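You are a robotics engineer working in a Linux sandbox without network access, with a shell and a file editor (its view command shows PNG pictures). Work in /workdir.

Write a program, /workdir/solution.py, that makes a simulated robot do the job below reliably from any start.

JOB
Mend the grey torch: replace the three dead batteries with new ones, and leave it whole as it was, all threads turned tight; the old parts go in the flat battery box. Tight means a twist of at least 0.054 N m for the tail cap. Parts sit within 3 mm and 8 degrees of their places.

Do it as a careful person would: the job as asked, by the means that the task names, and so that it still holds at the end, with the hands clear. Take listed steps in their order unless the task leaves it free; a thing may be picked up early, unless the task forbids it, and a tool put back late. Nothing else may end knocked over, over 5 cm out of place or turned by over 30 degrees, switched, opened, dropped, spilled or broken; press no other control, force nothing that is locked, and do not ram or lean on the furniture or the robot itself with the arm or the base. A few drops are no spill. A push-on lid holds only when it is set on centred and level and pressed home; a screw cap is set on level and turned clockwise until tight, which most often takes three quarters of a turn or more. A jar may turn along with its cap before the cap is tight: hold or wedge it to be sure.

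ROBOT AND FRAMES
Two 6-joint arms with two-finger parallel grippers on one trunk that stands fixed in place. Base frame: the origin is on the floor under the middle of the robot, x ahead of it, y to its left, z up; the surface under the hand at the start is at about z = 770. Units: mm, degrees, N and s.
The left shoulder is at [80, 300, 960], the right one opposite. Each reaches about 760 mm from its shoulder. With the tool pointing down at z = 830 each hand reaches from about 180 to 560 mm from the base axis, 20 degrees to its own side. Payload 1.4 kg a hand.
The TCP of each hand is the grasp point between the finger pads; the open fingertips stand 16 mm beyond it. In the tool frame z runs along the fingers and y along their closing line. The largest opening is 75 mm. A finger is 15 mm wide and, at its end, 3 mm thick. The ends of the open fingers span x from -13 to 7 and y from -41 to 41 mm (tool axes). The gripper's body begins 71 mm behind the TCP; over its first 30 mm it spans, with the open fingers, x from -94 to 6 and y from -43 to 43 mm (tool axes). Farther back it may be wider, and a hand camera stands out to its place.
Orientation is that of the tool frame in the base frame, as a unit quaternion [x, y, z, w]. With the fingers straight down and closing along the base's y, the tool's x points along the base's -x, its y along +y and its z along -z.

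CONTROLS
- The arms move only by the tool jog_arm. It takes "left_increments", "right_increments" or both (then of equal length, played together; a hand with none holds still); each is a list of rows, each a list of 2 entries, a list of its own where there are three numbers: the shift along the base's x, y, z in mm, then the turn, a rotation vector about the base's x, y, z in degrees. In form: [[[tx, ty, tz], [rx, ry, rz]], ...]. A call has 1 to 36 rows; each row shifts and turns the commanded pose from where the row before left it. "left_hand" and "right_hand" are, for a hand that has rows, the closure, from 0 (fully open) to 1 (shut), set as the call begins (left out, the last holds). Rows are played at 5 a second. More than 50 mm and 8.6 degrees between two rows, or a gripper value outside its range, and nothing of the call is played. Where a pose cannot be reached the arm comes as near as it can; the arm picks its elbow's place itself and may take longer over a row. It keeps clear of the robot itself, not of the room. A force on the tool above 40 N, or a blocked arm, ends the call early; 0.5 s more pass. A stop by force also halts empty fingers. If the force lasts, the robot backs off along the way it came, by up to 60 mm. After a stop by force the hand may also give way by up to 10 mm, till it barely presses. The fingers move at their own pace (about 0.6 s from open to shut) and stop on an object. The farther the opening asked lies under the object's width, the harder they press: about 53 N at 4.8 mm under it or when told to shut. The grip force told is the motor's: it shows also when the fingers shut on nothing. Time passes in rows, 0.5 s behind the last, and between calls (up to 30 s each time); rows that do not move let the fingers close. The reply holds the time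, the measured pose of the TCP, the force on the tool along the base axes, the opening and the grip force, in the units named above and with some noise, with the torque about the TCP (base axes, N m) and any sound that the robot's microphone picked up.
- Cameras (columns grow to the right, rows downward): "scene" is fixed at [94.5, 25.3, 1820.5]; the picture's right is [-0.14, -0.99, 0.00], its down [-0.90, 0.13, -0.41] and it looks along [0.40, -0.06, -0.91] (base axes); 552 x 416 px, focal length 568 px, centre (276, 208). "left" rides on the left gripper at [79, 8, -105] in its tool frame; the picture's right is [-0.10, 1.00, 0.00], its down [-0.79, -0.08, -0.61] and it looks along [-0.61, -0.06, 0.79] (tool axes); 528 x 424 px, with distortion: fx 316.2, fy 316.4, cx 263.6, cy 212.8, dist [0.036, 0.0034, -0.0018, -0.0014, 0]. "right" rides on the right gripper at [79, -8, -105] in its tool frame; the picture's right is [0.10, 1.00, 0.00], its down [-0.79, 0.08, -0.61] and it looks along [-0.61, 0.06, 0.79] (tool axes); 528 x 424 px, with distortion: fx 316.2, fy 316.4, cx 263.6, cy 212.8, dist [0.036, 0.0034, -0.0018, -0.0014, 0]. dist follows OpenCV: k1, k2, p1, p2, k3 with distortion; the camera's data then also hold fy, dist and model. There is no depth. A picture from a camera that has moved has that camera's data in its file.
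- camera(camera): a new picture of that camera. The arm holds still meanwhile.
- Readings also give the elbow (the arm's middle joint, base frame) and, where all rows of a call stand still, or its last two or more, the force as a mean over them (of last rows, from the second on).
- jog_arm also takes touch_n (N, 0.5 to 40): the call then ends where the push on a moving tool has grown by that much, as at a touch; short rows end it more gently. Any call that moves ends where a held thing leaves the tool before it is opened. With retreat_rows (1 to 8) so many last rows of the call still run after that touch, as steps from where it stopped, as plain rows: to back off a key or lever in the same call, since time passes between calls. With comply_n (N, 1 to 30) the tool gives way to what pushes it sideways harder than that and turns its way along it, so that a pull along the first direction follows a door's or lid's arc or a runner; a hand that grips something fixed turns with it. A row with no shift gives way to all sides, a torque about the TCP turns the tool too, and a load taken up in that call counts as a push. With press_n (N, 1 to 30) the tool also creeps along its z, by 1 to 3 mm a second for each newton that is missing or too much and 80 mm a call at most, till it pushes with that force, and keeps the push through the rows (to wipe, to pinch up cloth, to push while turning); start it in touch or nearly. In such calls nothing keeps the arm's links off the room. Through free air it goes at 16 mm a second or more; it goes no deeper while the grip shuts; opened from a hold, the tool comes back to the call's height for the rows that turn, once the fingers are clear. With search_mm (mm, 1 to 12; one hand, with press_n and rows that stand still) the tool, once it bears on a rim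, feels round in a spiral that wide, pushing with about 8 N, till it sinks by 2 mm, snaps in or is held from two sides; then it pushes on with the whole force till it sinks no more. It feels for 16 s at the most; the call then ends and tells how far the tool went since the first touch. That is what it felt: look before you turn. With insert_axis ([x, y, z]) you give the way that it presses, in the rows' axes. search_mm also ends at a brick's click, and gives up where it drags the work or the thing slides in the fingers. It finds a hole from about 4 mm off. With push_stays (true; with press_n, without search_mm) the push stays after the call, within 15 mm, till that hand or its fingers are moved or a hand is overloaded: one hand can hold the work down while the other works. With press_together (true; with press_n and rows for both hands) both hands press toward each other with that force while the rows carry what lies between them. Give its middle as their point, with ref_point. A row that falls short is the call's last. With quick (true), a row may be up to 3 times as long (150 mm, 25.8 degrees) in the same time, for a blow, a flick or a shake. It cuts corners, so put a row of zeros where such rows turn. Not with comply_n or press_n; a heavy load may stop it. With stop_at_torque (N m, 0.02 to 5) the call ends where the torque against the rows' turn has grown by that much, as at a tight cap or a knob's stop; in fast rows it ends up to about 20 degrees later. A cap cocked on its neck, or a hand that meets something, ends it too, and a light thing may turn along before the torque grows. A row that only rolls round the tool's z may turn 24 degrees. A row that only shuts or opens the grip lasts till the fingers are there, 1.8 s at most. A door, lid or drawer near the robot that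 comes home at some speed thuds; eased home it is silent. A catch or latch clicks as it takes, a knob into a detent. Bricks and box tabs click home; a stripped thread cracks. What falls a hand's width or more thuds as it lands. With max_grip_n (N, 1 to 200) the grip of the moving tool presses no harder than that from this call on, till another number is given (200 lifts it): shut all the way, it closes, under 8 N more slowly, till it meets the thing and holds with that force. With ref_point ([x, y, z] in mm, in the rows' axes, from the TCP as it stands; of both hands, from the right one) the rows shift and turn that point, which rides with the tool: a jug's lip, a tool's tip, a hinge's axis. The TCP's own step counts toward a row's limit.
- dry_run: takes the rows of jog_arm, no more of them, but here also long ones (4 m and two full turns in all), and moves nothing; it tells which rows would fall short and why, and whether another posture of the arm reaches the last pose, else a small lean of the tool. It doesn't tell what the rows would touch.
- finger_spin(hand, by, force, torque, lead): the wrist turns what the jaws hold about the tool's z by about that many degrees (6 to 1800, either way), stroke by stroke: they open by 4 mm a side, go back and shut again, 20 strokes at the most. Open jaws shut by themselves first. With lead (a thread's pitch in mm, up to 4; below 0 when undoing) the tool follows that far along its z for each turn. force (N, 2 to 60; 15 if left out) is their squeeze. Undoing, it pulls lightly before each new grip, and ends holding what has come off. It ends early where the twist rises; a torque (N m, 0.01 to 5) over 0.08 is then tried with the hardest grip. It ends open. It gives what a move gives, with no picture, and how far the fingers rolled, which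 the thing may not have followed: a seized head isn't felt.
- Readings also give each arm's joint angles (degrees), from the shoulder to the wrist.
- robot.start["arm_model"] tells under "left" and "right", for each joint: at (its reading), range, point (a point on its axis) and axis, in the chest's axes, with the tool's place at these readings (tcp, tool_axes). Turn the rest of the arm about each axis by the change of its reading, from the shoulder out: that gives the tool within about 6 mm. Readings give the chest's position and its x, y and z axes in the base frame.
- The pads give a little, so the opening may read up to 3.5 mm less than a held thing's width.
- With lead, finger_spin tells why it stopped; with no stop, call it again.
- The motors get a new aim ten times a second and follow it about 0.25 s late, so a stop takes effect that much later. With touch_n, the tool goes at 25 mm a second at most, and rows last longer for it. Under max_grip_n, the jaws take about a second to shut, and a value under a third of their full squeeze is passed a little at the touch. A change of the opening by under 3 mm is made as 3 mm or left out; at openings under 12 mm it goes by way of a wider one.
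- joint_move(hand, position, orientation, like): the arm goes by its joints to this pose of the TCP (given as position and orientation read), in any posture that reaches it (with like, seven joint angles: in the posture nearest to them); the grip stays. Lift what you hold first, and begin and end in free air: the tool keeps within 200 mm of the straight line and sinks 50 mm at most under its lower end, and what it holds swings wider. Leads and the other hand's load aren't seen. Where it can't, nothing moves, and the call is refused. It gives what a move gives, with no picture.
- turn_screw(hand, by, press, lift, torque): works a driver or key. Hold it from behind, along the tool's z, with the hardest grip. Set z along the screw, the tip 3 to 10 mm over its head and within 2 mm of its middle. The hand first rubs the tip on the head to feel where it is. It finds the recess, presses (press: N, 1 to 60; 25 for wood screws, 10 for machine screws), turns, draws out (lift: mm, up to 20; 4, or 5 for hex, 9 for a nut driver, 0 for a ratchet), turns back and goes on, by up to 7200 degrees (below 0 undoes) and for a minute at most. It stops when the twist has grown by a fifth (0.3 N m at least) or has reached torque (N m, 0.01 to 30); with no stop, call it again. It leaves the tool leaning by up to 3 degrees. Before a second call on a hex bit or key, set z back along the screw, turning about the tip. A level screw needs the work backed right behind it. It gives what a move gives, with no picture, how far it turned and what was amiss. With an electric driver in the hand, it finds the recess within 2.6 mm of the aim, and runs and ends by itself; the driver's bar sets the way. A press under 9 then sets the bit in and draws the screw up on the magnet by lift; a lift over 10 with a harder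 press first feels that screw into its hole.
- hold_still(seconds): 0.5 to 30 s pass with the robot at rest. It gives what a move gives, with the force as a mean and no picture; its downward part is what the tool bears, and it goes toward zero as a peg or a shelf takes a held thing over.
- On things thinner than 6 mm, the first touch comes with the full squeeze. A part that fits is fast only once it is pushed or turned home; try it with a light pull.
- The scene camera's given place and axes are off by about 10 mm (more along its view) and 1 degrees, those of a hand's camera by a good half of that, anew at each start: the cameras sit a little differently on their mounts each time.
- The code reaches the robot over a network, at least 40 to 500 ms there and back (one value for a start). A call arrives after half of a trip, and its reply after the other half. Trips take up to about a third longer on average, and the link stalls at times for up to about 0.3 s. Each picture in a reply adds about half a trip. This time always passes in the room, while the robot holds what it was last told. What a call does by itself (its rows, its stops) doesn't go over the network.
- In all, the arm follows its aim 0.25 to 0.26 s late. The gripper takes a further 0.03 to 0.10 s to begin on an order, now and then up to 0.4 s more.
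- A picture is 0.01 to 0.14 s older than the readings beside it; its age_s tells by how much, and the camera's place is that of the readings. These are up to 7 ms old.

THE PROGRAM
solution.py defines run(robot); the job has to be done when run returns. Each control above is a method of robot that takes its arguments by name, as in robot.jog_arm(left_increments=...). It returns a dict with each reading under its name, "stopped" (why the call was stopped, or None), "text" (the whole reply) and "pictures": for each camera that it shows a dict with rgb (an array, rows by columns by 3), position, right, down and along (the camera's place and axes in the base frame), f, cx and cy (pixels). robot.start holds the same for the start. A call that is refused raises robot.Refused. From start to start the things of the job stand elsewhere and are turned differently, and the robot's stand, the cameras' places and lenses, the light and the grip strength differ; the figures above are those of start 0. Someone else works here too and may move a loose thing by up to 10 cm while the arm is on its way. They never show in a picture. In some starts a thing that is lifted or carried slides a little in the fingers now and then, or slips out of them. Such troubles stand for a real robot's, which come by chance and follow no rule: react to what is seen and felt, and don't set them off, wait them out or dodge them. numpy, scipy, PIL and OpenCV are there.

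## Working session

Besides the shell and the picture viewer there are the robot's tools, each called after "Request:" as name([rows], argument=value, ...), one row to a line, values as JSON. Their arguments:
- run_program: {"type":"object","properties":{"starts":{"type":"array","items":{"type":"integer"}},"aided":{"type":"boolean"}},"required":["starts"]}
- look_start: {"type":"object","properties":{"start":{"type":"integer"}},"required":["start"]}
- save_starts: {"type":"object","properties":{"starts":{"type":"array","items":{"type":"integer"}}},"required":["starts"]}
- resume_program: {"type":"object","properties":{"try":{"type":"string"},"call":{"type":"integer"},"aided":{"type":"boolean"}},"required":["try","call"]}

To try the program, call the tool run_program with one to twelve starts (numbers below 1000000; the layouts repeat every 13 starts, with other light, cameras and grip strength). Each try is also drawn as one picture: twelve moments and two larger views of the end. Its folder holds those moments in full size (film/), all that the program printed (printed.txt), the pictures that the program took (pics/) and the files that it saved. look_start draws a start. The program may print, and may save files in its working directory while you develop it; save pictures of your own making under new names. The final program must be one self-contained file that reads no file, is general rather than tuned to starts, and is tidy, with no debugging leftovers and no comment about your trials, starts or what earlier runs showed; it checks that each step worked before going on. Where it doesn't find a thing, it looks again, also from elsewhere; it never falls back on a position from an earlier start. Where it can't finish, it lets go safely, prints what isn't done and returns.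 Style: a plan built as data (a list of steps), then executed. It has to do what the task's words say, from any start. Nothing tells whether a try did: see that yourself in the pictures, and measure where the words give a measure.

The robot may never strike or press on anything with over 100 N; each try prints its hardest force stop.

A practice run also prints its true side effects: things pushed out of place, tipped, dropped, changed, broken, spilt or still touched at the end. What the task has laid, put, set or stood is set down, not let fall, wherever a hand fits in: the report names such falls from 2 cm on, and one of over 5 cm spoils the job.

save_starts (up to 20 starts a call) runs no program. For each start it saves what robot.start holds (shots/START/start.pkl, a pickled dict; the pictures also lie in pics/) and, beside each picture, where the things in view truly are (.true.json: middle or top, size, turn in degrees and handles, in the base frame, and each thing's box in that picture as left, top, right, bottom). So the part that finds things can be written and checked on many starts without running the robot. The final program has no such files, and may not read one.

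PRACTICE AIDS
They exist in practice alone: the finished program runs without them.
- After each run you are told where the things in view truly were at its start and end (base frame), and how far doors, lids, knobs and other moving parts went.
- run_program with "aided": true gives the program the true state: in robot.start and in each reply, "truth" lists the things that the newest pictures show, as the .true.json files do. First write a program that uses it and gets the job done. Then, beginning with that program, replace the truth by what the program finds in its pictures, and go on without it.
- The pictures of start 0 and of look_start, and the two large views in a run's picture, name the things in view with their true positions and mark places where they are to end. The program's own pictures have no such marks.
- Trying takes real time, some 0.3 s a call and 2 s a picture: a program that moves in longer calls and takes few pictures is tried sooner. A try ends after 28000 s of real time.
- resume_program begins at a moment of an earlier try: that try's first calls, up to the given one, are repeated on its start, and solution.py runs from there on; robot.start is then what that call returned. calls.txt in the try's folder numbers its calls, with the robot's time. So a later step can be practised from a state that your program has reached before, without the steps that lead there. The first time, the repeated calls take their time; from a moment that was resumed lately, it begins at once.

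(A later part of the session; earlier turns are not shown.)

Request:
run_program(starts=[130,131,132,133,134,135,136,137,138,139])

```text
start 130: the program ran to its end; ended at 2198 s after 1385 calls; force stops 0; side effects: none; picture: runs/061_start130/film.png
truly, at the start (base frame, mm): torch middle [439.0, -51.0, 822.0], turned -120.0 degrees; new white battery middle [485.0, 164.0, 798.0], turned 160.0 degrees; new white battery middle [493.0, 120.0, 798.0], turned 160.0 degrees; new white battery middle [501.0, 76.0, 798.0], turned 160.0 degrees; tail cap middle [439.0, -51.0, 867.0], turned -120.0 degrees; flat battery box top [659.0, -355.0, 773.0], turned -75.0 degrees; drive gear middle [410.0, -305.0, 792.0], turned -90.0 degrees; storage cell middle [425.0, -253.0, 789.0], turned -90.0 degrees; middle gear middle [410.0, -370.0, 786.0], turned -90.0 degrees; storage cell middle [505.0, -253.0, 789.0], turned -90.0 degrees; small gear middle [515.0, -305.0, 788.0], turned -90.0 degrees; dynamo middle [515.0, -370.0, 791.0], turned -90.0 degrees; upper case middle [405.0, -505.0, 792.0], turned -90.0 degrees; assembly board middle [455.0, -505.0, 779.0], turned -90.0 degrees; battery stand middle [511.0, 123.0, 781.0], turned -80.0 degrees; lower case middle [515.0, -505.0, 796.0], turned -90.0 degrees
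truly, at the end (base frame, mm): torch middle [447.0, -45.0, 822.0], turned -52.0 degrees; tail cap middle [447.0, -45.0, 867.0], turned 168.0 degrees; dead battery middle [688.0, -370.0, 779.0], turned -64.0 degrees; dead battery middle [666.0, -392.0, 779.0], turned -167.0 degrees; dead battery middle [647.0, -333.0, 779.0], turned 32.0 degrees; flat battery box top [659.0, -356.0, 773.0], turned -75.0 degrees; drive gear middle [410.0, -305.0, 792.0], turned -90.0 degrees; middle gear middle [410.0, -370.0, 786.0], turned -90.0 degrees; storage cell middle [425.0, -253.0, 789.0], turned -90.0 degrees; upper case middle [405.0, -505.0, 792.0], turned -90.0 degrees; storage cell middle [505.0, -253.0, 789.0], turned -90.0 degrees; small gear middle [515.0, -305.0, 788.0], turned -90.0 degrees; dynamo middle [515.0, -370.0, 791.0], turned -90.0 degrees; assembly board middle [455.0, -505.0, 779.0], turned -90.0 degrees; grey torch button middle [447.0, -45.0, 875.0], slid to -0.0 (shut 0.0, open 2.0); lower case middle [515.0, -505.0, 796.0], turned -90.0 degrees
truly, parts that move: grey torch button slides from 0 (shut) to 2 (open) mm: -0 at the start, -0 to -0 on the way, -0 at the end; grey torch zoom head slides from 0 (shut) to 14 (open) mm: 0 at the start, 0 to 0.3 on the way, -0 at the end; grey torch carrier first contact spring slides from 0 (shut) to 3 (open) mm: 1.2 at the start, -0 to 2.1 on the way, 1.4 at the end; grey torch carrier second contact spring slides from 0 (shut) to 3 (open) mm: 1.4 at the start, -0 to 2.3 on the way, 1.2 at the end; grey torch carrier third contact spring slides from 0 (shut) to 3 (open) mm: 1.6 at the start, -0 to 2.1 on the way, 1.2 at the end; test key slides from 0 (shut) to 2 (open) mm: -0 at the start, -0 to -0 on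 the way, -0 at the end; tester contact spring slides from 0 (shut) to 3 (open) mm: -0 at the start, -0 to -0 on the way, -0 at the end
put the carrier back: the carrier does not go into the torch
The tail cap stops at a twist of 0.45 N m.
box dead cell 1: the dead cell is not where it should be
box dead cell 1: there is no room or reach to pick up the dead cell
box dead cell 1: there is no room or reach to pick up the dead cell
box dead cell 1: the torch is not where it should be
box dead cell 1: the right hand got no proper hold of the dead cell
box dead cell 1: the dead cell is not where it should be
box dead cell 2: the dead cell is not where it should be
The torch is mended, and its dead cells are in the flat battery box.

start 131: the program ran to its end; ended at 1004 s after 542 calls; force stops 0; side effects: tc dead was dropped, not set down; picture: runs/061_start131/film.png
truly, at the start (base frame, mm): torch middle [342.0, 147.0, 822.0], turned -41.0 degrees; new white battery middle [408.0, 299.0, 798.0], turned 150.0 degrees; new white battery middle [409.0, 254.0, 798.0], turned 150.0 degrees; new white battery middle [410.0, 209.0, 798.0], turned 150.0 degrees; tail cap middle [342.0, 147.0, 867.0], turned -41.0 degrees; lower case middle [415.0, -355.0, 796.0], turned -90.0 degrees; battery stand middle [427.0, 254.0, 781.0], turned -89.0 degrees; assembly board middle [355.0, -355.0, 779.0], turned -90.0 degrees; dynamo middle [415.0, -220.0, 791.0], turned -90.0 degrees; upper case middle [305.0, -355.0, 792.0], turned -90.0 degrees; middle gear middle [310.0, -220.0, 786.0], turned -90.0 degrees; grey torch button middle [342.0, 147.0, 875.0], slid to -0.0 (shut 0.0, open 2.0); untested alkaline battery middle [539.0, -317.0, 779.0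], turned 157.0 degrees; test battery box middle [542.0, -330.0, 791.0], turned -95.0 degrees; small gear middle [415.0, -155.0, 788.0], turned -90.0 degrees; untested alkaline battery middle [550.0, -295.0, 779.0], turned -3.0 degrees
truly, at the end (base frame, mm): battery carrier middle [345.0, 130.0, 782.0], turned 90.0 degrees; torch middle [352.0, -14.0, 786.0], turned 90.0 degrees; new white battery middle [408.0, 299.0, 798.0], turned 150.0 degrees; new white battery middle [409.0, 254.0, 798.0], turned 150.0 degrees; new white battery middle [410.0, 209.0, 798.0], turned 150.0 degrees; tail cap middle [343.0, 420.0, 779.0], turned -161.0 degrees; dead battery middle [403.0, -38.0, 775.0], turned -125.0 degrees; dead battery middle [347.0, 124.0, 779.0], turned 0.0 degrees; flat battery box top [557.0, -197.0, 773.0], turned -70.0 degrees; upper case middle [305.0, -355.0, 792.0], turned -90.0 degrees; assembly board middle [355.0, -355.0, 779.0], turned -90.0 degrees; middle gear middle [310.0, -220.0, 786.0], turned -90.0 degrees; lower case middle [415.0, -355.0, 796.0], turned -90.0 degrees; grey torch button middle [343.0, 420.0, 787.0], slid to -0.0 (shut 0.0, open 2.0); dynamo middle [415.0, -220.0, 791.0], turned -90.0 degrees; battery stand middle [427.0, 254.0, 781.0], turned -89.0 degrees
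truly, parts that move: grey torch button slides from 0 (shut) to 2 (open) mm: -0 at the start, -0 to -0 on the way, -0 at the end; grey torch zoom head slides from 0 (shut) to 14 (open) mm: 0 at the start, 0 to 0.1 on the way, 0.1 at the end; grey torch carrier first contact spring slides from 0 (shut) to 3 (open) mm: 1.2 at the start, -0 to 1.6 on the way, -0 at the end; grey torch carrier second contact spring slides from 0 (shut) to 3 (open) mm: 1.2 at the start, 1.2 to 1.2 on the way, 1.2 at the end; grey torch carrier third contact spring slides from 0 (shut) to 3 (open) mm: 1.2 at the start, 1.2 to 1.2 on the way, 1.2 at the end
pull out dead cell 1: stopped in row 6 (left hand): the held thing left the tool; the commanded pose is now the measured one
pull out dead cell 1: it cannot be seen which way round a dead cell lies
pull out dead cell 1: the left hand got no proper hold of the dead cell
pull out dead cell 1: the carrier is not where it should be
pull out dead cell 1: the carrier is not where it should be
pull out dead cell 1: the carrier is not where it should be
pull out dead cell 1: the carrier is not where it should be
pull out dead cell 1: the carrier is not where it should be
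pull out dead cell 1: the carrier is not where it should be
Not done: pull out dead cell 1; lay dead cell 1 aside; fetch new cell 1; put in new cell 1; pull out dead cell 2; lay dead cell 2 aside; fetch new cell 2; put in new cell 2; pull out dead cell 3; lay dead cell 3 aside; fetch new cell 3; put in new cell 3; put the carrier back; screw the tail cap tight; free the right hand; find the flat battery box; box dead cell 1; box dead cell 2; box dead cell 3; stand the torch up in its place; take the hands clear

start 132: the program ran to its end; ended at 1975 s after 1138 calls; force stops 0; side effects: none; picture: runs/061_start132/film.png
truly, at the start (base frame, mm): torch middle [351.0, 87.0, 822.0], turned -59.0 degrees; new white battery middle [325.0, 300.0, 798.0], turned 153.0 degrees; new white battery middle [328.0, 255.0, 798.0], turned 153.0 degrees; new white battery middle [330.0, 210.0, 798.0], turned 153.0 degrees; tail cap middle [351.0, 87.0, 867.0], turned -59.0 degrees; lower case middle [365.0, -355.0, 796.0], turned -90.0 degrees; battery stand middle [346.0, 256.0, 781.0], turned -87.0 degrees; dynamo middle [365.0, -220.0, 791.0], turned -90.0 degrees; untested alkaline battery middle [489.0, -317.0, 779.0], turned 157.0 degrees; test battery box middle [492.0, -330.0, 791.0], turned -95.0 degrees; untested alkaline battery middle [500.0, -295.0, 779.0], turned -3.0 degrees; untested alkaline battery middle [492.0, -356.0, 779.0], turned 17.0 degrees; assembly board middle [305.0, -355.0, 779.0], turned -90.0 degrees; upper case middle [255.0, -355.0, 792.0], turned -90.0 degrees; flat alkaline battery middle [498.0, -178.0, 800.0], turned -109.0 degrees; small gear middle [365.0, -155.0, 788.0], turned -90.0 degrees
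truly, at the end (base frame, mm): torch middle [352.0, 88.0, 822.0], turned 98.0 degrees; tail cap middle [352.0, 88.0, 867.0], turned -95.0 degrees; dead battery middle [531.0, -184.0, 779.0], turned 121.0 degrees; dead battery middle [510.0, -213.0, 779.0], turned 28.0 degrees; upper case middle [255.0, -355.0, 792.0], turned -90.0 degrees; assembly board middle [305.0, -355.0, 779.0], turned -90.0 degrees; lower case middle [365.0, -355.0, 796.0], turned -90.0 degrees; battery stand middle [348.0, 256.0, 781.0], turned -87.0 degrees; middle gear middle [260.0, -220.0, 786.0], turned -90.0 degrees; dynamo middle [365.0, -220.0, 791.0], turned -90.0 degrees; drive gear middle [260.0, -155.0, 792.0], turned -90.0 degrees; small gear middle [365.0, -155.0, 788.0], turned -90.0 degrees; lamp board middle [365.0, -490.0, 794.0], turned -90.0 degrees; grey torch button middle [352.0, 88.0, 875.0], slid to -0.0 (shut 0.0, open 2.0); test battery box middle [492.0, -330.0, 791.0], turned -95.0 degrees; untested alkaline battery middle [489.0, -317.0, 779.0], turned 157.0 degrees
truly, parts that move: grey torch button slides from 0 (shut) to 2 (open) mm: -0 at the start, -0 to -0 on the way, -0 at the end; grey torch zoom head slides from 0 (shut) to 14 (open) mm: 0 at the start, 0 to 0.5 on the way, 0.4 at the end; test key slides from 0 (shut) to 2 (open) mm: -0 at the start, -0 to -0 on the way, -0 at the end; tester contact spring slides from 0 (shut) to 3 (open) mm: -0 at the start, -0 to -0 on the way, -0 at the end; grey torch carrier second contact spring slides from 0 (shut) to 3 (open) mm: 1.2 at the start, -0 to 2.1 on the way, 1.5 at the end; grey torch carrier third contact spring slides from 0 (shut) to 3 (open) mm: 1.4 at the start, -0 to 2.1 on the way, 1.1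 at the end; grey torch carrier first contact spring slides from 0 (shut) to 3 (open) mm: 1.2 at the start, -0 to 2.1 on the way, 1.2 at the end
The tail cap stops at a twist of 0.55 N m.
The torch is mended, and its dead cells are in the flat battery box.

start 133: the program ran to its end; ended at 2112 s after 1139 calls; force stops 0; side effects: none; picture: runs/061_start133/film.png
truly, at the start (base frame, mm): torch middle [316.0, 228.0, 822.0], turned -39.0 degrees; new white battery middle [387.0, 355.0, 798.0], turned 149.0 degrees; new white battery middle [386.0, 310.0, 798.0], turned 149.0 degrees; new white battery middle [386.0, 265.0, 798.0], turned 149.0 degrees; tail cap middle [316.0, 228.0, 867.0], turned -39.0 degrees; flat battery box top [556.0, -125.0, 773.0], turned -77.0 degrees; lower case middle [415.0, -305.0, 796.0], turned -90.0 degrees; battery stand middle [404.0, 310.0, 781.0], turned -91.0 degrees; grey torch button middle [316.0, 228.0, 875.0], slid to -0.0 (shut 0.0, open 2.0); assembly board middle [355.0, -305.0, 779.0], turned -90.0 degrees; upper case middle [305.0, -305.0, 792.0], turned -90.0 degrees; grey torch zoom head middle [316.0, 228.0, 786.0], slid to 0.0 (shut 0.0, open 14.0); lamp board middle [415.0, -440.0, 794.0], turned -90.0 degrees; dynamo middle [415.0, -170.0, 791.0], turned -90.0 degrees; test battery box middle [542.0, -280.0, 791.0], turned -95.0 degrees; untested alkaline battery middle [542.0, -306.0, 779.0], turned 17.0 degrees
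truly, at the end (base frame, mm): torch middle [318.0, 230.0, 822.0], turned 36.0 degrees; tail cap middle [318.0, 230.0, 867.0], turned -146.0 degrees; dead battery middle [587.0, -140.0, 779.0], turned 106.0 degrees; dead battery middle [555.0, -161.0, 779.0], turned 17.0 degrees; flat battery box top [556.0, -125.0, 773.0], turned -77.0 degrees; grey torch button middle [318.0, 230.0, 875.0], slid to -0.0 (shut 0.0, open 2.0); upper case middle [305.0, -305.0, 792.0], turned -90.0 degrees; assembly board middle [355.0, -305.0, 779.0], turned -90.0 degrees; grey torch zoom head middle [318.0, 230.0, 786.0], slid to 0.4 (shut 0.0, open 14.0); battery stand middle [404.0, 309.0, 781.0], turned -90.0 degrees; lower case middle [415.0, -305.0, 796.0], turned -90.0 degrees; lamp board middle [415.0, -440.0, 794.0], turned -90.0 degrees; winding crank middle [305.0, -472.0, 790.0], turned -90.0 degrees; middle gear middle [310.0, -170.0, 786.0], turned -90.0 degrees; dynamo middle [415.0, -170.0, 791.0], turned -90.0 degrees; front lens middle [415.0, -500.0, 794.0], turned -90.0 degrees
truly, parts that move: grey torch button slides from 0 (shut) to 2 (open) mm: -0 at the start, -0 to -0 on the way, -0 at the end; grey torch zoom head slides from 0 (shut) to 14 (open) mm: 0 at the start, 0 to 0.4 on the way, 0.4 at the end; grey torch carrier first contact spring slides from 0 (shut) to 3 (open) mm: 1.2 at the start, -0 to 2.1 on the way, 1.2 at the end; grey torch carrier second contact spring slides from 0 (shut) to 3 (open) mm: 1.5 at the start, -0 to 2.3 on the way, 1.5 at the end; grey torch carrier third contact spring slides from 0 (shut) to 3 (open) mm: 1.2 at the start, -0 to 2.1 on the way, 1.2 at the end; test key slides from 0 (shut) to 2 (open) mm: -0 at the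 start, -0 to -0 on the way, -0 at the end; tester contact spring slides from 0 (shut) to 3 (open) mm: -0 at the start, -0 to -0 on the way, -0 at the end
fetch new cell 3: the left hand got no proper hold of the new cell
The tail cap stops at a twist of 0.47 N m.
box dead cell 1: the dead cell is not where it should be
The torch is mended, and its dead cells are in the flat battery box.

start 134: the program ran to its end; ended at 1844 s after 1172 calls; force stops 0; side effects: none; picture: runs/061_start134/film.png
truly, at the start (base frame, mm): torch middle [440.0, -116.0, 822.0], turned -138.0 degrees; new white battery middle [399.0, 213.0, 798.0], turned 160.0 degrees; new white battery middle [407.0, 169.0, 798.0], turned 160.0 degrees; new white battery middle [415.0, 125.0, 798.0], turned 160.0 degrees; tail cap middle [440.0, -116.0, 867.0], turned -138.0 degrees; dynamo middle [415.0, -320.0, 791.0], turned -90.0 degrees; small gear middle [415.0, -255.0, 788.0], turned -90.0 degrees; storage cell middle [405.0, -203.0, 789.0], turned -90.0 degrees; middle gear middle [310.0, -320.0, 786.0], turned -90.0 degrees; drive gear middle [310.0, -255.0, 792.0], turned -90.0 degrees; storage cell middle [325.0, -203.0, 789.0], turned -90.0 degrees; flat alkaline battery middle [533.0, -304.0, 800.0], turned -126.0 degrees; battery stand middle [425.0, 172.0, 781.0], turned -80.0 degrees; flat alkaline battery middle [533.0, -304.0, 789.0], turned 77.0 degrees; flat battery box middle [533.0, -304.0, 791.0], turned -76.0 degrees; flat zinc carbon battery middle [533.0, -304.0, 779.0], turned -106.0 degrees
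truly, at the end (base frame, mm): torch middle [437.0, -116.0, 822.0], turned -141.0 degrees; tail cap middle [437.0, -116.0, 867.0], turned 45.0 degrees; dead battery middle [561.0, -320.0, 779.0], turned 101.0 degrees; dead battery middle [518.0, -273.0, 779.0], turned 22.0 degrees; dead battery middle [533.0, -337.0, 779.0], turned -161.0 degrees; flat battery box top [533.0, -304.0, 773.0], turned -76.0 degrees; middle gear middle [310.0, -320.0, 786.0], turned -90.0 degrees; drive gear middle [310.0, -255.0, 792.0], turned -90.0 degrees; upper case middle [305.0, -455.0, 792.0], turned -90.0 degrees; dynamo middle [415.0, -320.0, 791.0], turned -90.0 degrees; storage cell middle [325.0, -203.0, 789.0], turned -90.0 degrees; small gear middle [415.0, -255.0, 788.0], turned -90.0 degrees; assembly board middle [355.0, -455.0, 779.0], turned -90.0 degrees; storage cell middle [405.0, -203.0, 789.0], turned -90.0 degrees; lower case middle [415.0, -455.0, 796.0], turned -90.0 degrees; battery stand middle [427.0, 172.0, 781.0], turned -81.0 degrees
truly, parts that move: grey torch button slides from 0 (shut) to 2 (open) mm: -0 at the start, -0 to -0 on the way, -0 at the end; grey torch zoom head slides from 0 (shut) to 14 (open) mm: 0 at the start, 0 to 0.4 on the way, 0.4 at the end; grey torch carrier first contact spring slides from 0 (shut) to 3 (open) mm: 1.2 at the start, -0 to 2.1 on the way, 1.2 at the end; grey torch carrier second contact spring slides from 0 (shut) to 3 (open) mm: 1.2 at the start, -0 to 2 on the way, 1.5 at the end; grey torch carrier third contact spring slides from 0 (shut) to 3 (open) mm: 1.4 at the start, -0 to 2 on the way, 1.2 at the end; test key slides from 0 (shut) to 2 (open) mm: -0 at the start, -0 to -0 on the way, -0 at the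 end
The tail cap stops at a twist of 0.53 N m.
The torch is mended, and its dead cells are in the flat battery box.

start 135: the program ran to its end; ended at 2031 s after 1167 calls; force stops 0; side effects: none; picture: runs/061_start135/film.png
truly, at the start (base frame, mm): torch middle [366.0, 173.0, 822.0], turned -62.0 degrees; new white battery middle [423.0, 131.0, 798.0], turned 154.0 degrees; new white battery middle [426.0, 86.0, 798.0], turned 154.0 degrees; new white battery middle [429.0, 41.0, 798.0], turned 154.0 degrees; tail cap middle [366.0, 173.0, 867.0], turned -62.0 degrees; flat battery box top [597.0, -340.0, 773.0], turned -89.0 degrees; drive gear middle [360.0, -305.0, 792.0], turned -90.0 degrees; storage cell middle [375.0, -253.0, 789.0], turned -90.0 degrees; small gear middle [465.0, -305.0, 788.0], turned -90.0 degrees; storage cell middle [455.0, -253.0, 789.0], turned -90.0 degrees; middle gear middle [360.0, -370.0, 786.0], turned -90.0 degrees; grey torch button middle [366.0, 173.0, 875.0], slid to -0.0 (shut 0.0, open 2.0); dynamo middle [465.0, -370.0, 791.0], turned -90.0 degrees; grey torch zoom head middle [366.0, 173.0, 786.0], slid to 0.0 (shut 0.0, open 14.0); flat alkaline battery middle [598.0, -340.0, 800.0], turned -139.0 degrees; upper case middle [355.0, -505.0, 792.0], turned -90.0 degrees
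truly, at the end (base frame, mm): torch middle [368.0, 175.0, 823.0], turned -50.0 degrees; tail cap middle [368.0, 175.0, 868.0], turned 124.0 degrees; dead battery middle [594.0, -378.0, 779.0], turned 176.0 degrees; dead battery middle [589.0, -308.0, 779.0], turned 14.0 degrees; dead battery middle [623.0, -359.0, 779.0], turned -87.0 degrees; flat battery box top [597.0, -340.0, 773.0], turned -89.0 degrees; grey torch button middle [368.0, 175.0, 875.0], slid to -0.0 (shut 0.0, open 2.0); drive gear middle [360.0, -305.0, 792.0], turned -90.0 degrees; middle gear middle [360.0, -370.0, 786.0], turned -90.0 degrees; storage cell middle [375.0, -253.0, 789.0], turned -90.0 degrees; grey torch zoom head middle [368.0, 175.0, 786.0], slid to 0.6 (shut 0.0, open 14.0); storage cell middle [455.0, -253.0, 789.0], turned -90.0 degrees; small gear middle [465.0, -305.0, 788.0], turned -90.0 degrees; dynamo middle [465.0, -370.0, 791.0], turned -90.0 degrees; upper case middle [355.0, -505.0, 792.0], turned -90.0 degrees; assembly board middle [405.0, -505.0, 779.0], turned -90.0 degrees
truly, parts that move: grey torch button slides from 0 (shut) to 2 (open) mm: -0 at the start, -0 to -0 on the way, -0 at the end; grey torch zoom head slides from 0 (shut) to 14 (open) mm: 0 at the start, 0 to 0.6 on the way, 0.6 at the end; grey torch carrier third contact spring slides from 0 (shut) to 3 (open) mm: 1.1 at the start, -0 to 2.1 on the way, 1.2 at the end; grey torch carrier second contact spring slides from 0 (shut) to 3 (open) mm: 1.7 at the start, -0 to 2 on the way, 1.2 at the end; grey torch carrier first contact spring slides from 0 (shut) to 3 (open) mm: 1.2 at the start, -0 to 2.3 on the way, 1.2 at the end; test key slides from 0 (shut) to 2 (open) mm: -0 at the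 start, -0 to -0 on the way, -0 at the end; tester contact spring slides from 0 (shut) to 3 (open) mm: -0 at the start, -0 to -0 on the way, -0 at the end
The tail cap stops at a twist of 0.24 N m.
The torch is mended, and its dead cells are in the flat battery box.

start 136: the program ran to its end; ended at 1848 s after 1147 calls; force stops 0; side effects: none; picture: runs/061_start136/film.png
truly, at the start (base frame, mm): torch middle [454.0, -13.0, 822.0], turned -92.0 degrees; new white battery middle [399.0, 288.0, 798.0], turned 151.0 degrees; new white battery middle [400.0, 243.0, 798.0], turned 151.0 degrees; new white battery middle [401.0, 198.0, 798.0], turned 151.0 degrees; tail cap middle [454.0, -13.0, 867.0], turned -92.0 degrees; lower case middle [415.0, -355.0, 796.0], turned -90.0 degrees; battery stand middle [418.0, 243.0, 781.0], turned -89.0 degrees; dynamo middle [415.0, -220.0, 791.0], turned -90.0 degrees; assembly board middle [355.0, -355.0, 779.0], turned -90.0 degrees; upper case middle [305.0, -355.0, 792.0], turned -90.0 degrees; middle gear middle [310.0, -220.0, 786.0], turned -90.0 degrees; untested alkaline battery middle [539.0, -317.0, 779.0], turned 157.0 degrees; small gear middle [415.0, -155.0, 788.0], turned -90.0 degrees; test battery box middle [542.0, -330.0, 791.0], turned -95.0 degrees; untested alkaline battery middle [550.0, -295.0, 779.0], turned -3.0 degrees; untested alkaline battery middle [542.0, -356.0, 779.0], turned 17.0 degrees
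truly, at the end (base frame, mm): torch middle [456.0, -11.0, 823.0], turned 35.0 degrees; tail cap middle [456.0, -11.0, 868.0], turned -142.0 degrees; dead battery middle [592.0, -209.0, 779.0], turned -106.0 degrees; upper case middle [305.0, -355.0, 792.0], turned -90.0 degrees; assembly board middle [355.0, -355.0, 779.0], turned -90.0 degrees; middle gear middle [310.0, -220.0, 786.0], turned -90.0 degrees; lower case middle [415.0, -355.0, 796.0], turned -90.0 degrees; dynamo middle [415.0, -220.0, 791.0], turned -90.0 degrees; battery stand middle [419.0, 243.0, 781.0], turned -89.0 degrees; drive gear middle [310.0, -155.0, 792.0], turned -90.0 degrees; small gear middle [415.0, -155.0, 788.0], turned -90.0 degrees; lamp board middle [415.0, -490.0, 794.0], turned -90.0 degrees; storage cell middle [325.0, -103.0, 789.0], turned -90.0 degrees; winding crank middle [305.0, -522.0, 790.0], turned -90.0 degrees; storage cell middle [405.0, -103.0, 789.0], turned -90.0 degrees; test battery box middle [542.0, -330.0, 791.0], turned -95.0 degrees
truly, parts that move: grey torch button slides from 0 (shut) to 2 (open) mm: -0 at the start, -0 to -0 on the way, -0 at the end; grey torch zoom head slides from 0 (shut) to 14 (open) mm: 0 at the start, 0 to 0.6 on the way, 0.6 at the end; grey torch carrier third contact spring slides from 0 (shut) to 3 (open) mm: 1.2 at the start, -0 to 2 on the way, 1.2 at the end; grey torch carrier first contact spring slides from 0 (shut) to 3 (open) mm: 1.2 at the start, -0 to 2.2 on the way, 1.2 at the end; grey torch carrier second contact spring slides from 0 (shut) to 3 (open) mm: 1.5 at the start, -0 to 2.3 on the way, 1.2 at the end; test key slides from 0 (shut) to 2 (open) mm: -0 at the start, -0 to -0 on the way, -0 at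 the end; tester contact spring slides from 0 (shut) to 3 (open) mm: -0 at the start, -0 to -0 on the way, -0 at the end
The tail cap stops at a twist of 0.31 N m.
The torch is mended, and its dead cells are in the flat battery box.

start 137: the program ran to its end; ended at 2201 s after 1165 calls; force stops 0; side effects: none; picture: runs/061_start137/film.png
truly, at the start (base frame, mm): torch middle [357.0, 90.0, 822.0], turned -37.0 degrees; new white battery middle [373.0, 336.0, 798.0], turned 141.0 degrees; new white battery middle [366.0, 291.0, 798.0], turned 141.0 degrees; new white battery middle [360.0, 247.0, 798.0], turned 141.0 degrees; tail cap middle [357.0, 90.0, 867.0], turned -37.0 degrees; flat battery box top [520.0, -107.0, 773.0], turned -76.0 degrees; lower case middle [365.0, -305.0, 796.0], turned -90.0 degrees; battery stand middle [384.0, 289.0, 781.0], turned -98.0 degrees; test battery box middle [492.0, -280.0, 791.0], turned -95.0 degrees; assembly board middle [305.0, -305.0, 779.0], turned -90.0 degrees; untested alkaline battery middle [492.0, -306.0, 779.0], turned 17.0 degrees; untested alkaline battery middle [489.0, -267.0, 779.0], turned 157.0 degrees; untested alkaline battery middle [500.0, -245.0, 779.0], turned -3.0 degrees; dynamo middle [365.0, -170.0, 791.0], turned -90.0 degrees; lamp board middle [365.0, -440.0, 794.0], turned -90.0 degrees; rechargeable battery middle [528.0, -391.0, 779.0], turned -38.0 degrees
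truly, at the end (base frame, mm): torch middle [360.0, 92.0, 823.0], turned 119.0 degrees; tail cap middle [360.0, 92.0, 868.0], turned -78.0 degrees; dead battery middle [507.0, -75.0, 779.0], turned 23.0 degrees; upper case middle [255.0, -305.0, 792.0], turned -90.0 degrees; assembly board middle [305.0, -305.0, 779.0], turned -90.0 degrees; lower case middle [365.0, -305.0, 796.0], turned -90.0 degrees; battery stand middle [384.0, 289.0, 781.0], turned -98.0 degrees; lamp board middle [365.0, -440.0, 794.0], turned -90.0 degrees; middle gear middle [260.0, -170.0, 786.0], turned -90.0 degrees; dynamo middle [365.0, -170.0, 791.0], turned -90.0 degrees; winding crank middle [255.0, -472.0, 790.0], turned -90.0 degrees; grey torch button middle [360.0, 92.0, 875.0], slid to -0.0 (shut 0.0, open 2.0); front lens middle [365.0, -500.0, 794.0], turned -90.0 degrees; test battery box middle [492.0, -280.0, 791.0], turned -95.0 degrees; untested alkaline battery middle [492.0, -306.0, 779.0], turned 17.0 degrees; untested alkaline battery middle [489.0, -267.0, 779.0], turned 157.0 degrees
truly, parts that move: grey torch button slides from 0 (shut) to 2 (open) mm: -0 at the start, -0 to -0 on the way, -0 at the end; grey torch zoom head slides from 0 (shut) to 14 (open) mm: 0 at the start, 0 to 0.7 on the way, 0.7 at the end; test key slides from 0 (shut) to 2 (open) mm: -0 at the start, -0 to -0 on the way, -0 at the end; grey torch carrier first contact spring slides from 0 (shut) to 3 (open) mm: 1.2 at the start, -0 to 2.2 on the way, 1.1 at the end; grey torch carrier second contact spring slides from 0 (shut) to 3 (open) mm: 1.2 at the start, -0 to 2 on the way, 1.5 at the end; grey torch carrier third contact spring slides from 0 (shut) to 3 (open) mm: 1.2 at the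 start, -0 to 2.2 on the way, 1.2 at the end; tester contact spring slides from 0 (shut) to 3 (open) mm: -0 at the start, -0 to -0 on the way, -0 at the end
The tail cap stops at a twist of 0.32 N m.
The torch is mended, and its dead cells are in the flat battery box.

start 138: the program ran to its end; ended at 1704 s after 1114 calls; force stops 0; side effects: none; picture: runs/061_start138/film.png
truly, at the start (base frame, mm): torch middle [289.0, 167.0, 822.0], turned -109.0 degrees; new white battery middle [367.0, 214.0, 798.0], turned 139.0 degrees; new white battery middle [358.0, 169.0, 798.0], turned 139.0 degrees; new white battery middle [350.0, 125.0, 798.0], turned 139.0 degrees; tail cap middle [289.0, 167.0, 867.0], turned -109.0 degrees; flat battery box top [521.0, -308.0, 773.0], turned -81.0 degrees; dynamo middle [365.0, -320.0, 791.0], turned -90.0 degrees; small gear middle [365.0, -255.0, 788.0], turned -90.0 degrees; storage cell middle [355.0, -203.0, 789.0], turned -90.0 degrees; flat alkaline battery middle [522.0, -308.0, 800.0], turned -131.0 degrees; flat alkaline battery middle [522.0, -308.0, 789.0], turned 72.0 degrees; flat battery box middle [521.0, -308.0, 791.0], turned -81.0 degrees; flat zinc carbon battery middle [521.0, -308.0, 779.0], turned -111.0 degrees; battery stand middle [376.0, 166.0, 781.0], turned -100.0 degrees; middle gear middle [260.0, -320.0, 786.0], turned -90.0 degrees; drive gear middle [260.0, -255.0, 792.0], turned -90.0 degrees
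truly, at the end (base frame, mm): battery carrier middle [305.0, 378.0, 782.0], turned 90.0 degrees; torch middle [428.0, -134.0, 786.0], turned -8.0 degrees; new white battery middle [303.0, 380.0, 788.0], turned 180.0 degrees; new white battery middle [307.0, 372.0, 779.0], turned 0.0 degrees; tail cap middle [417.0, 421.0, 779.0], turned 107.0 degrees; dead battery middle [290.0, 16.0, 775.0], turned 154.0 degrees; dead battery middle [370.0, 41.0, 775.0], turned -180.0 degrees; middle gear middle [260.0, -320.0, 786.0], turned -90.0 degrees; dynamo middle [365.0, -320.0, 791.0], turned -90.0 degrees; grey torch carrier first contact spring middle [327.0, 380.0, 789.0], slid to 1.2 (shut 0.0, open 3.0); drive gear middle [260.0, -255.0, 792.0], turned -90.0 degrees; small gear middle [365.0, -255.0, 788.0], turned -90.0 degrees; storage cell middle [275.0, -203.0, 789.0], turned -90.0 degrees; storage cell middle [355.0, -203.0, 789.0], turned -90.0 degrees; upper case middle [255.0, -455.0, 792.0], turned -90.0 degrees; lower case middle [365.0, -455.0, 796.0], turned -90.0 degrees
truly, parts that move: grey torch button slides from 0 (shut) to 2 (open) mm: -0 at the start, -0 to -0 on the way, -0 at the end; grey torch zoom head slides from 0 (shut) to 14 (open) mm: 0 at the start, 0 to 0.1 on the way, 0.1 at the end; grey torch carrier third contact spring slides from 0 (shut) to 3 (open) mm: 1.2 at the start, -0 to 2.2 on the way, 1.4 at the end; grey torch carrier first contact spring slides from 0 (shut) to 3 (open) mm: 1.2 at the start, -0 to 2.2 on the way, 1.2 at the end; grey torch carrier second contact spring slides from 0 (shut) to 3 (open) mm: 1.5 at the start, -0 to 2.3 on the way, 1.2 at the end
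put the carrier back: stopped in row 19 (right hand): the held thing left the tool; the commanded pose is now the measured one
put the carrier back: there is no room or reach to pick up the torch
put the carrier back: there is no room or reach to pick up the torch
put the carrier back: there is no room or reach to pick up the torch
put the carrier back: there is no room or reach to pick up the torch
put the carrier back: there is no room or reach to pick up the torch
put the carrier back: there is no room or reach to pick up the torch
put the carrier back: there is no room or reach to pick up the torch
put the carrier back: there is no room or reach to pick up the torch
Not done: put the carrier back; screw the tail cap tight; free the right hand; find the flat battery box; box dead cell 1; box dead cell 2; box dead cell 3; stand the torch up in its place; take the hands clear

start 139: the program ran to its end; ended at 2062 s after 1239 calls; force stops 0; side effects: none; picture: runs/061_start139/film.png
truly, at the start (base frame, mm): torch middle [437.0, -102.0, 822.0], turned -75.0 degrees; tail cap middle [437.0, -102.0, 867.0], turned -75.0 degrees; small gear middle [365.0, -305.0, 788.0], turned -90.0 degrees; storage cell middle [355.0, -253.0, 789.0], turned -90.0 degrees; dynamo middle [365.0, -370.0, 791.0], turned -90.0 degrees; flat alkaline battery middle [510.0, -355.0, 800.0], turned -139.0 degrees; flat alkaline battery middle [510.0, -355.0, 789.0], turned 64.0 degrees; flat battery box middle [509.0, -355.0, 791.0], turned -89.0 degrees; storage cell middle [275.0, -253.0, 789.0], turned -90.0 degrees; flat zinc carbon battery middle [510.0, -355.0, 779.0], turned -120.0 degrees; drive gear middle [260.0, -305.0, 792.0], turned -90.0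 degrees; middle gear middle [260.0, -370.0, 786.0], turned -90.0 degrees; untested alkaline battery middle [500.0, -445.0, 779.0], turned -3.0 degrees; untested alkaline battery middle [489.0, -467.0, 779.0], turned 157.0 degrees; lower case middle [365.0, -505.0, 796.0], turned -90.0 degrees; test battery box middle [492.0, -480.0, 791.0], turned -95.0 degrees
truly, at the end (base frame, mm): torch middle [434.0, -101.0, 822.0], turned 61.0 degrees; tail cap middle [434.0, -101.0, 867.0], turned -103.0 degrees; dead battery middle [507.0, -387.0, 779.0], turned -174.0 degrees; dead battery middle [538.0, -376.0, 779.0], turned -87.0 degrees; dead battery middle [503.0, -320.0, 779.0], turned -168.0 degrees; drive gear middle [260.0, -305.0, 792.0], turned -90.0 degrees; storage cell middle [275.0, -253.0, 789.0], turned -90.0 degrees; middle gear middle [260.0, -370.0, 786.0], turned -90.0 degrees; small gear middle [365.0, -305.0, 788.0], turned -90.0 degrees; storage cell middle [355.0, -253.0, 789.0], turned -90.0 degrees; dynamo middle [365.0, -370.0, 791.0], turned -90.0 degrees; upper case middle [255.0, -505.0, 792.0], turned -90.0 degrees; assembly board middle [305.0, -505.0, 779.0], turned -90.0 degrees; lower case middle [365.0, -505.0, 796.0], turned -90.0 degrees; flat alkaline battery middle [509.0, -355.0, 800.0], turned -139.0 degrees; grey torch button middle [434.0, -101.0, 875.0], slid to -0.0 (shut 0.0, open 2.0)
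truly, parts that move: grey torch button slides from 0 (shut) to 2 (open) mm: -0 at the start, -0 to -0 on the way, -0 at the end; grey torch zoom head slides from 0 (shut) to 14 (open) mm: 0 at the start, 0 to 0.4 on the way, 0.4 at the end; grey torch carrier third contact spring slides from 0 (shut) to 3 (open) mm: 1.2 at the start, -0 to 2.2 on the way, 1.5 at the end; grey torch carrier first contact spring slides from 0 (shut) to 3 (open) mm: 1.2 at the start, -0 to 2.2 on the way, 1.2 at the end; grey torch carrier second contact spring slides from 0 (shut) to 3 (open) mm: 1.4 at the start, -0 to 2 on the way, 1.2 at the end; tester contact spring slides from 0 (shut) to 3 (open) mm: -0 at the start, -0 to -0 on the way, -0 at the end; test key slides from 0 (shut) to 2 (open) mm: -0 at the start, -0 to -0 on the way, -0 at the end
The tail cap stops at a twist of 0.25 N m.
box dead cell 2: the dead cell is not where it should be
box dead cell 2: there is no room or reach to pick up the dead cell
box dead cell 2: there is no room or reach to pick up the dead cell
box dead cell 2: there is no room or reach to pick up the dead cell
The torch is mended, and its dead cells are in the flat battery box.
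```

```bash
cd /workdir; wc -l src/*; cat runs/061_start138/printed.txt; tail -40 runs/061_start138/calls.txt | cut -c1-200
```

```text
   138 src/10_geometry.py
   307 src/20_arm.py
    86 src/30_view.py
   169 src/40_calibrate.py
   314 src/45_shapes.py
   182 src/50_room.py
   124 src/55_things.py
    92 src/60_robot.py
   154 src/62_motion.py
   412 src/64_handling.py
   651 src/70_job.py
    62 src/80_plan.py
  2691 total
put the carrier back: stopped in row 19 (right hand): the held thing left the tool; the commanded pose is now the measured one
put the carrier back: there is no room or reach to pick up the torch
put the carrier back: there is no room or reach to pick up the torch
put the carrier back: there is no room or reach to pick up the torch
put the carrier back: there is no room or reach to pick up the torch
put the carrier back: there is no room or reach to pick up the torch
put the carrier back: there is no room or reach to pick up the torch
put the carrier back: there is no room or reach to pick up the torch
put the carrier back: there is no room or reach to pick up the torch
Not done: put the carrier back; screw the tail cap tight; free the right hand; find the flat battery box; box dead cell 1; box dead cell 2; box dead cell 3; stand the torch up in its place; take the hands clear
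1075 1650.0 s camera
1076 1651.8 s jog_arm
1077 1652.8 s jog_arm
1078 1653.8 s jog_arm
1079 1654.9 s jog_arm
1080 1655.9 s jog_arm
1081 1656.9 s jog_arm
1082 1657.9 s jog_arm
1083 1658.9 s jog_arm
1084 1659.0 s camera
1085 1660.3 s jog_arm
1086 1661.3 s jog_arm
1087 1662.3 s jog_arm
1088 1663.3 s jog_arm
1089 1664.3 s jog_arm
1090 1665.3 s jog_arm
1091 1666.3 s jog_arm
1092 1667.3 s jog_arm
1093 1668.3 s jog_arm
1094 1669.3 s jog_arm
1095 1675.1 s jog_arm
1096 1677.5 s jog_arm
1097 1679.7 s jog_arm
1098 1679.7 s camera
1099 1681.9 s jog_arm
1100 1682.9 s jog_arm
1101 1683.9 s jog_arm
1102 1684.9 s jog_arm
1103 1685.9 s jog_arm
1104 1686.9 s jog_arm
1105 1687.9 s jog_arm
1106 1688.9 s jog_arm
1107 1690.7 s jog_arm
1108 1691.9 s jog_arm
1109 1694.3 s jog_arm
1110 1694.4 s camera
1111 1697.6 s jog_arm
1112 1698.8 s jog_arm
1113 1703.3 s jog_arm
1114 1704.3 s jog_arm
```

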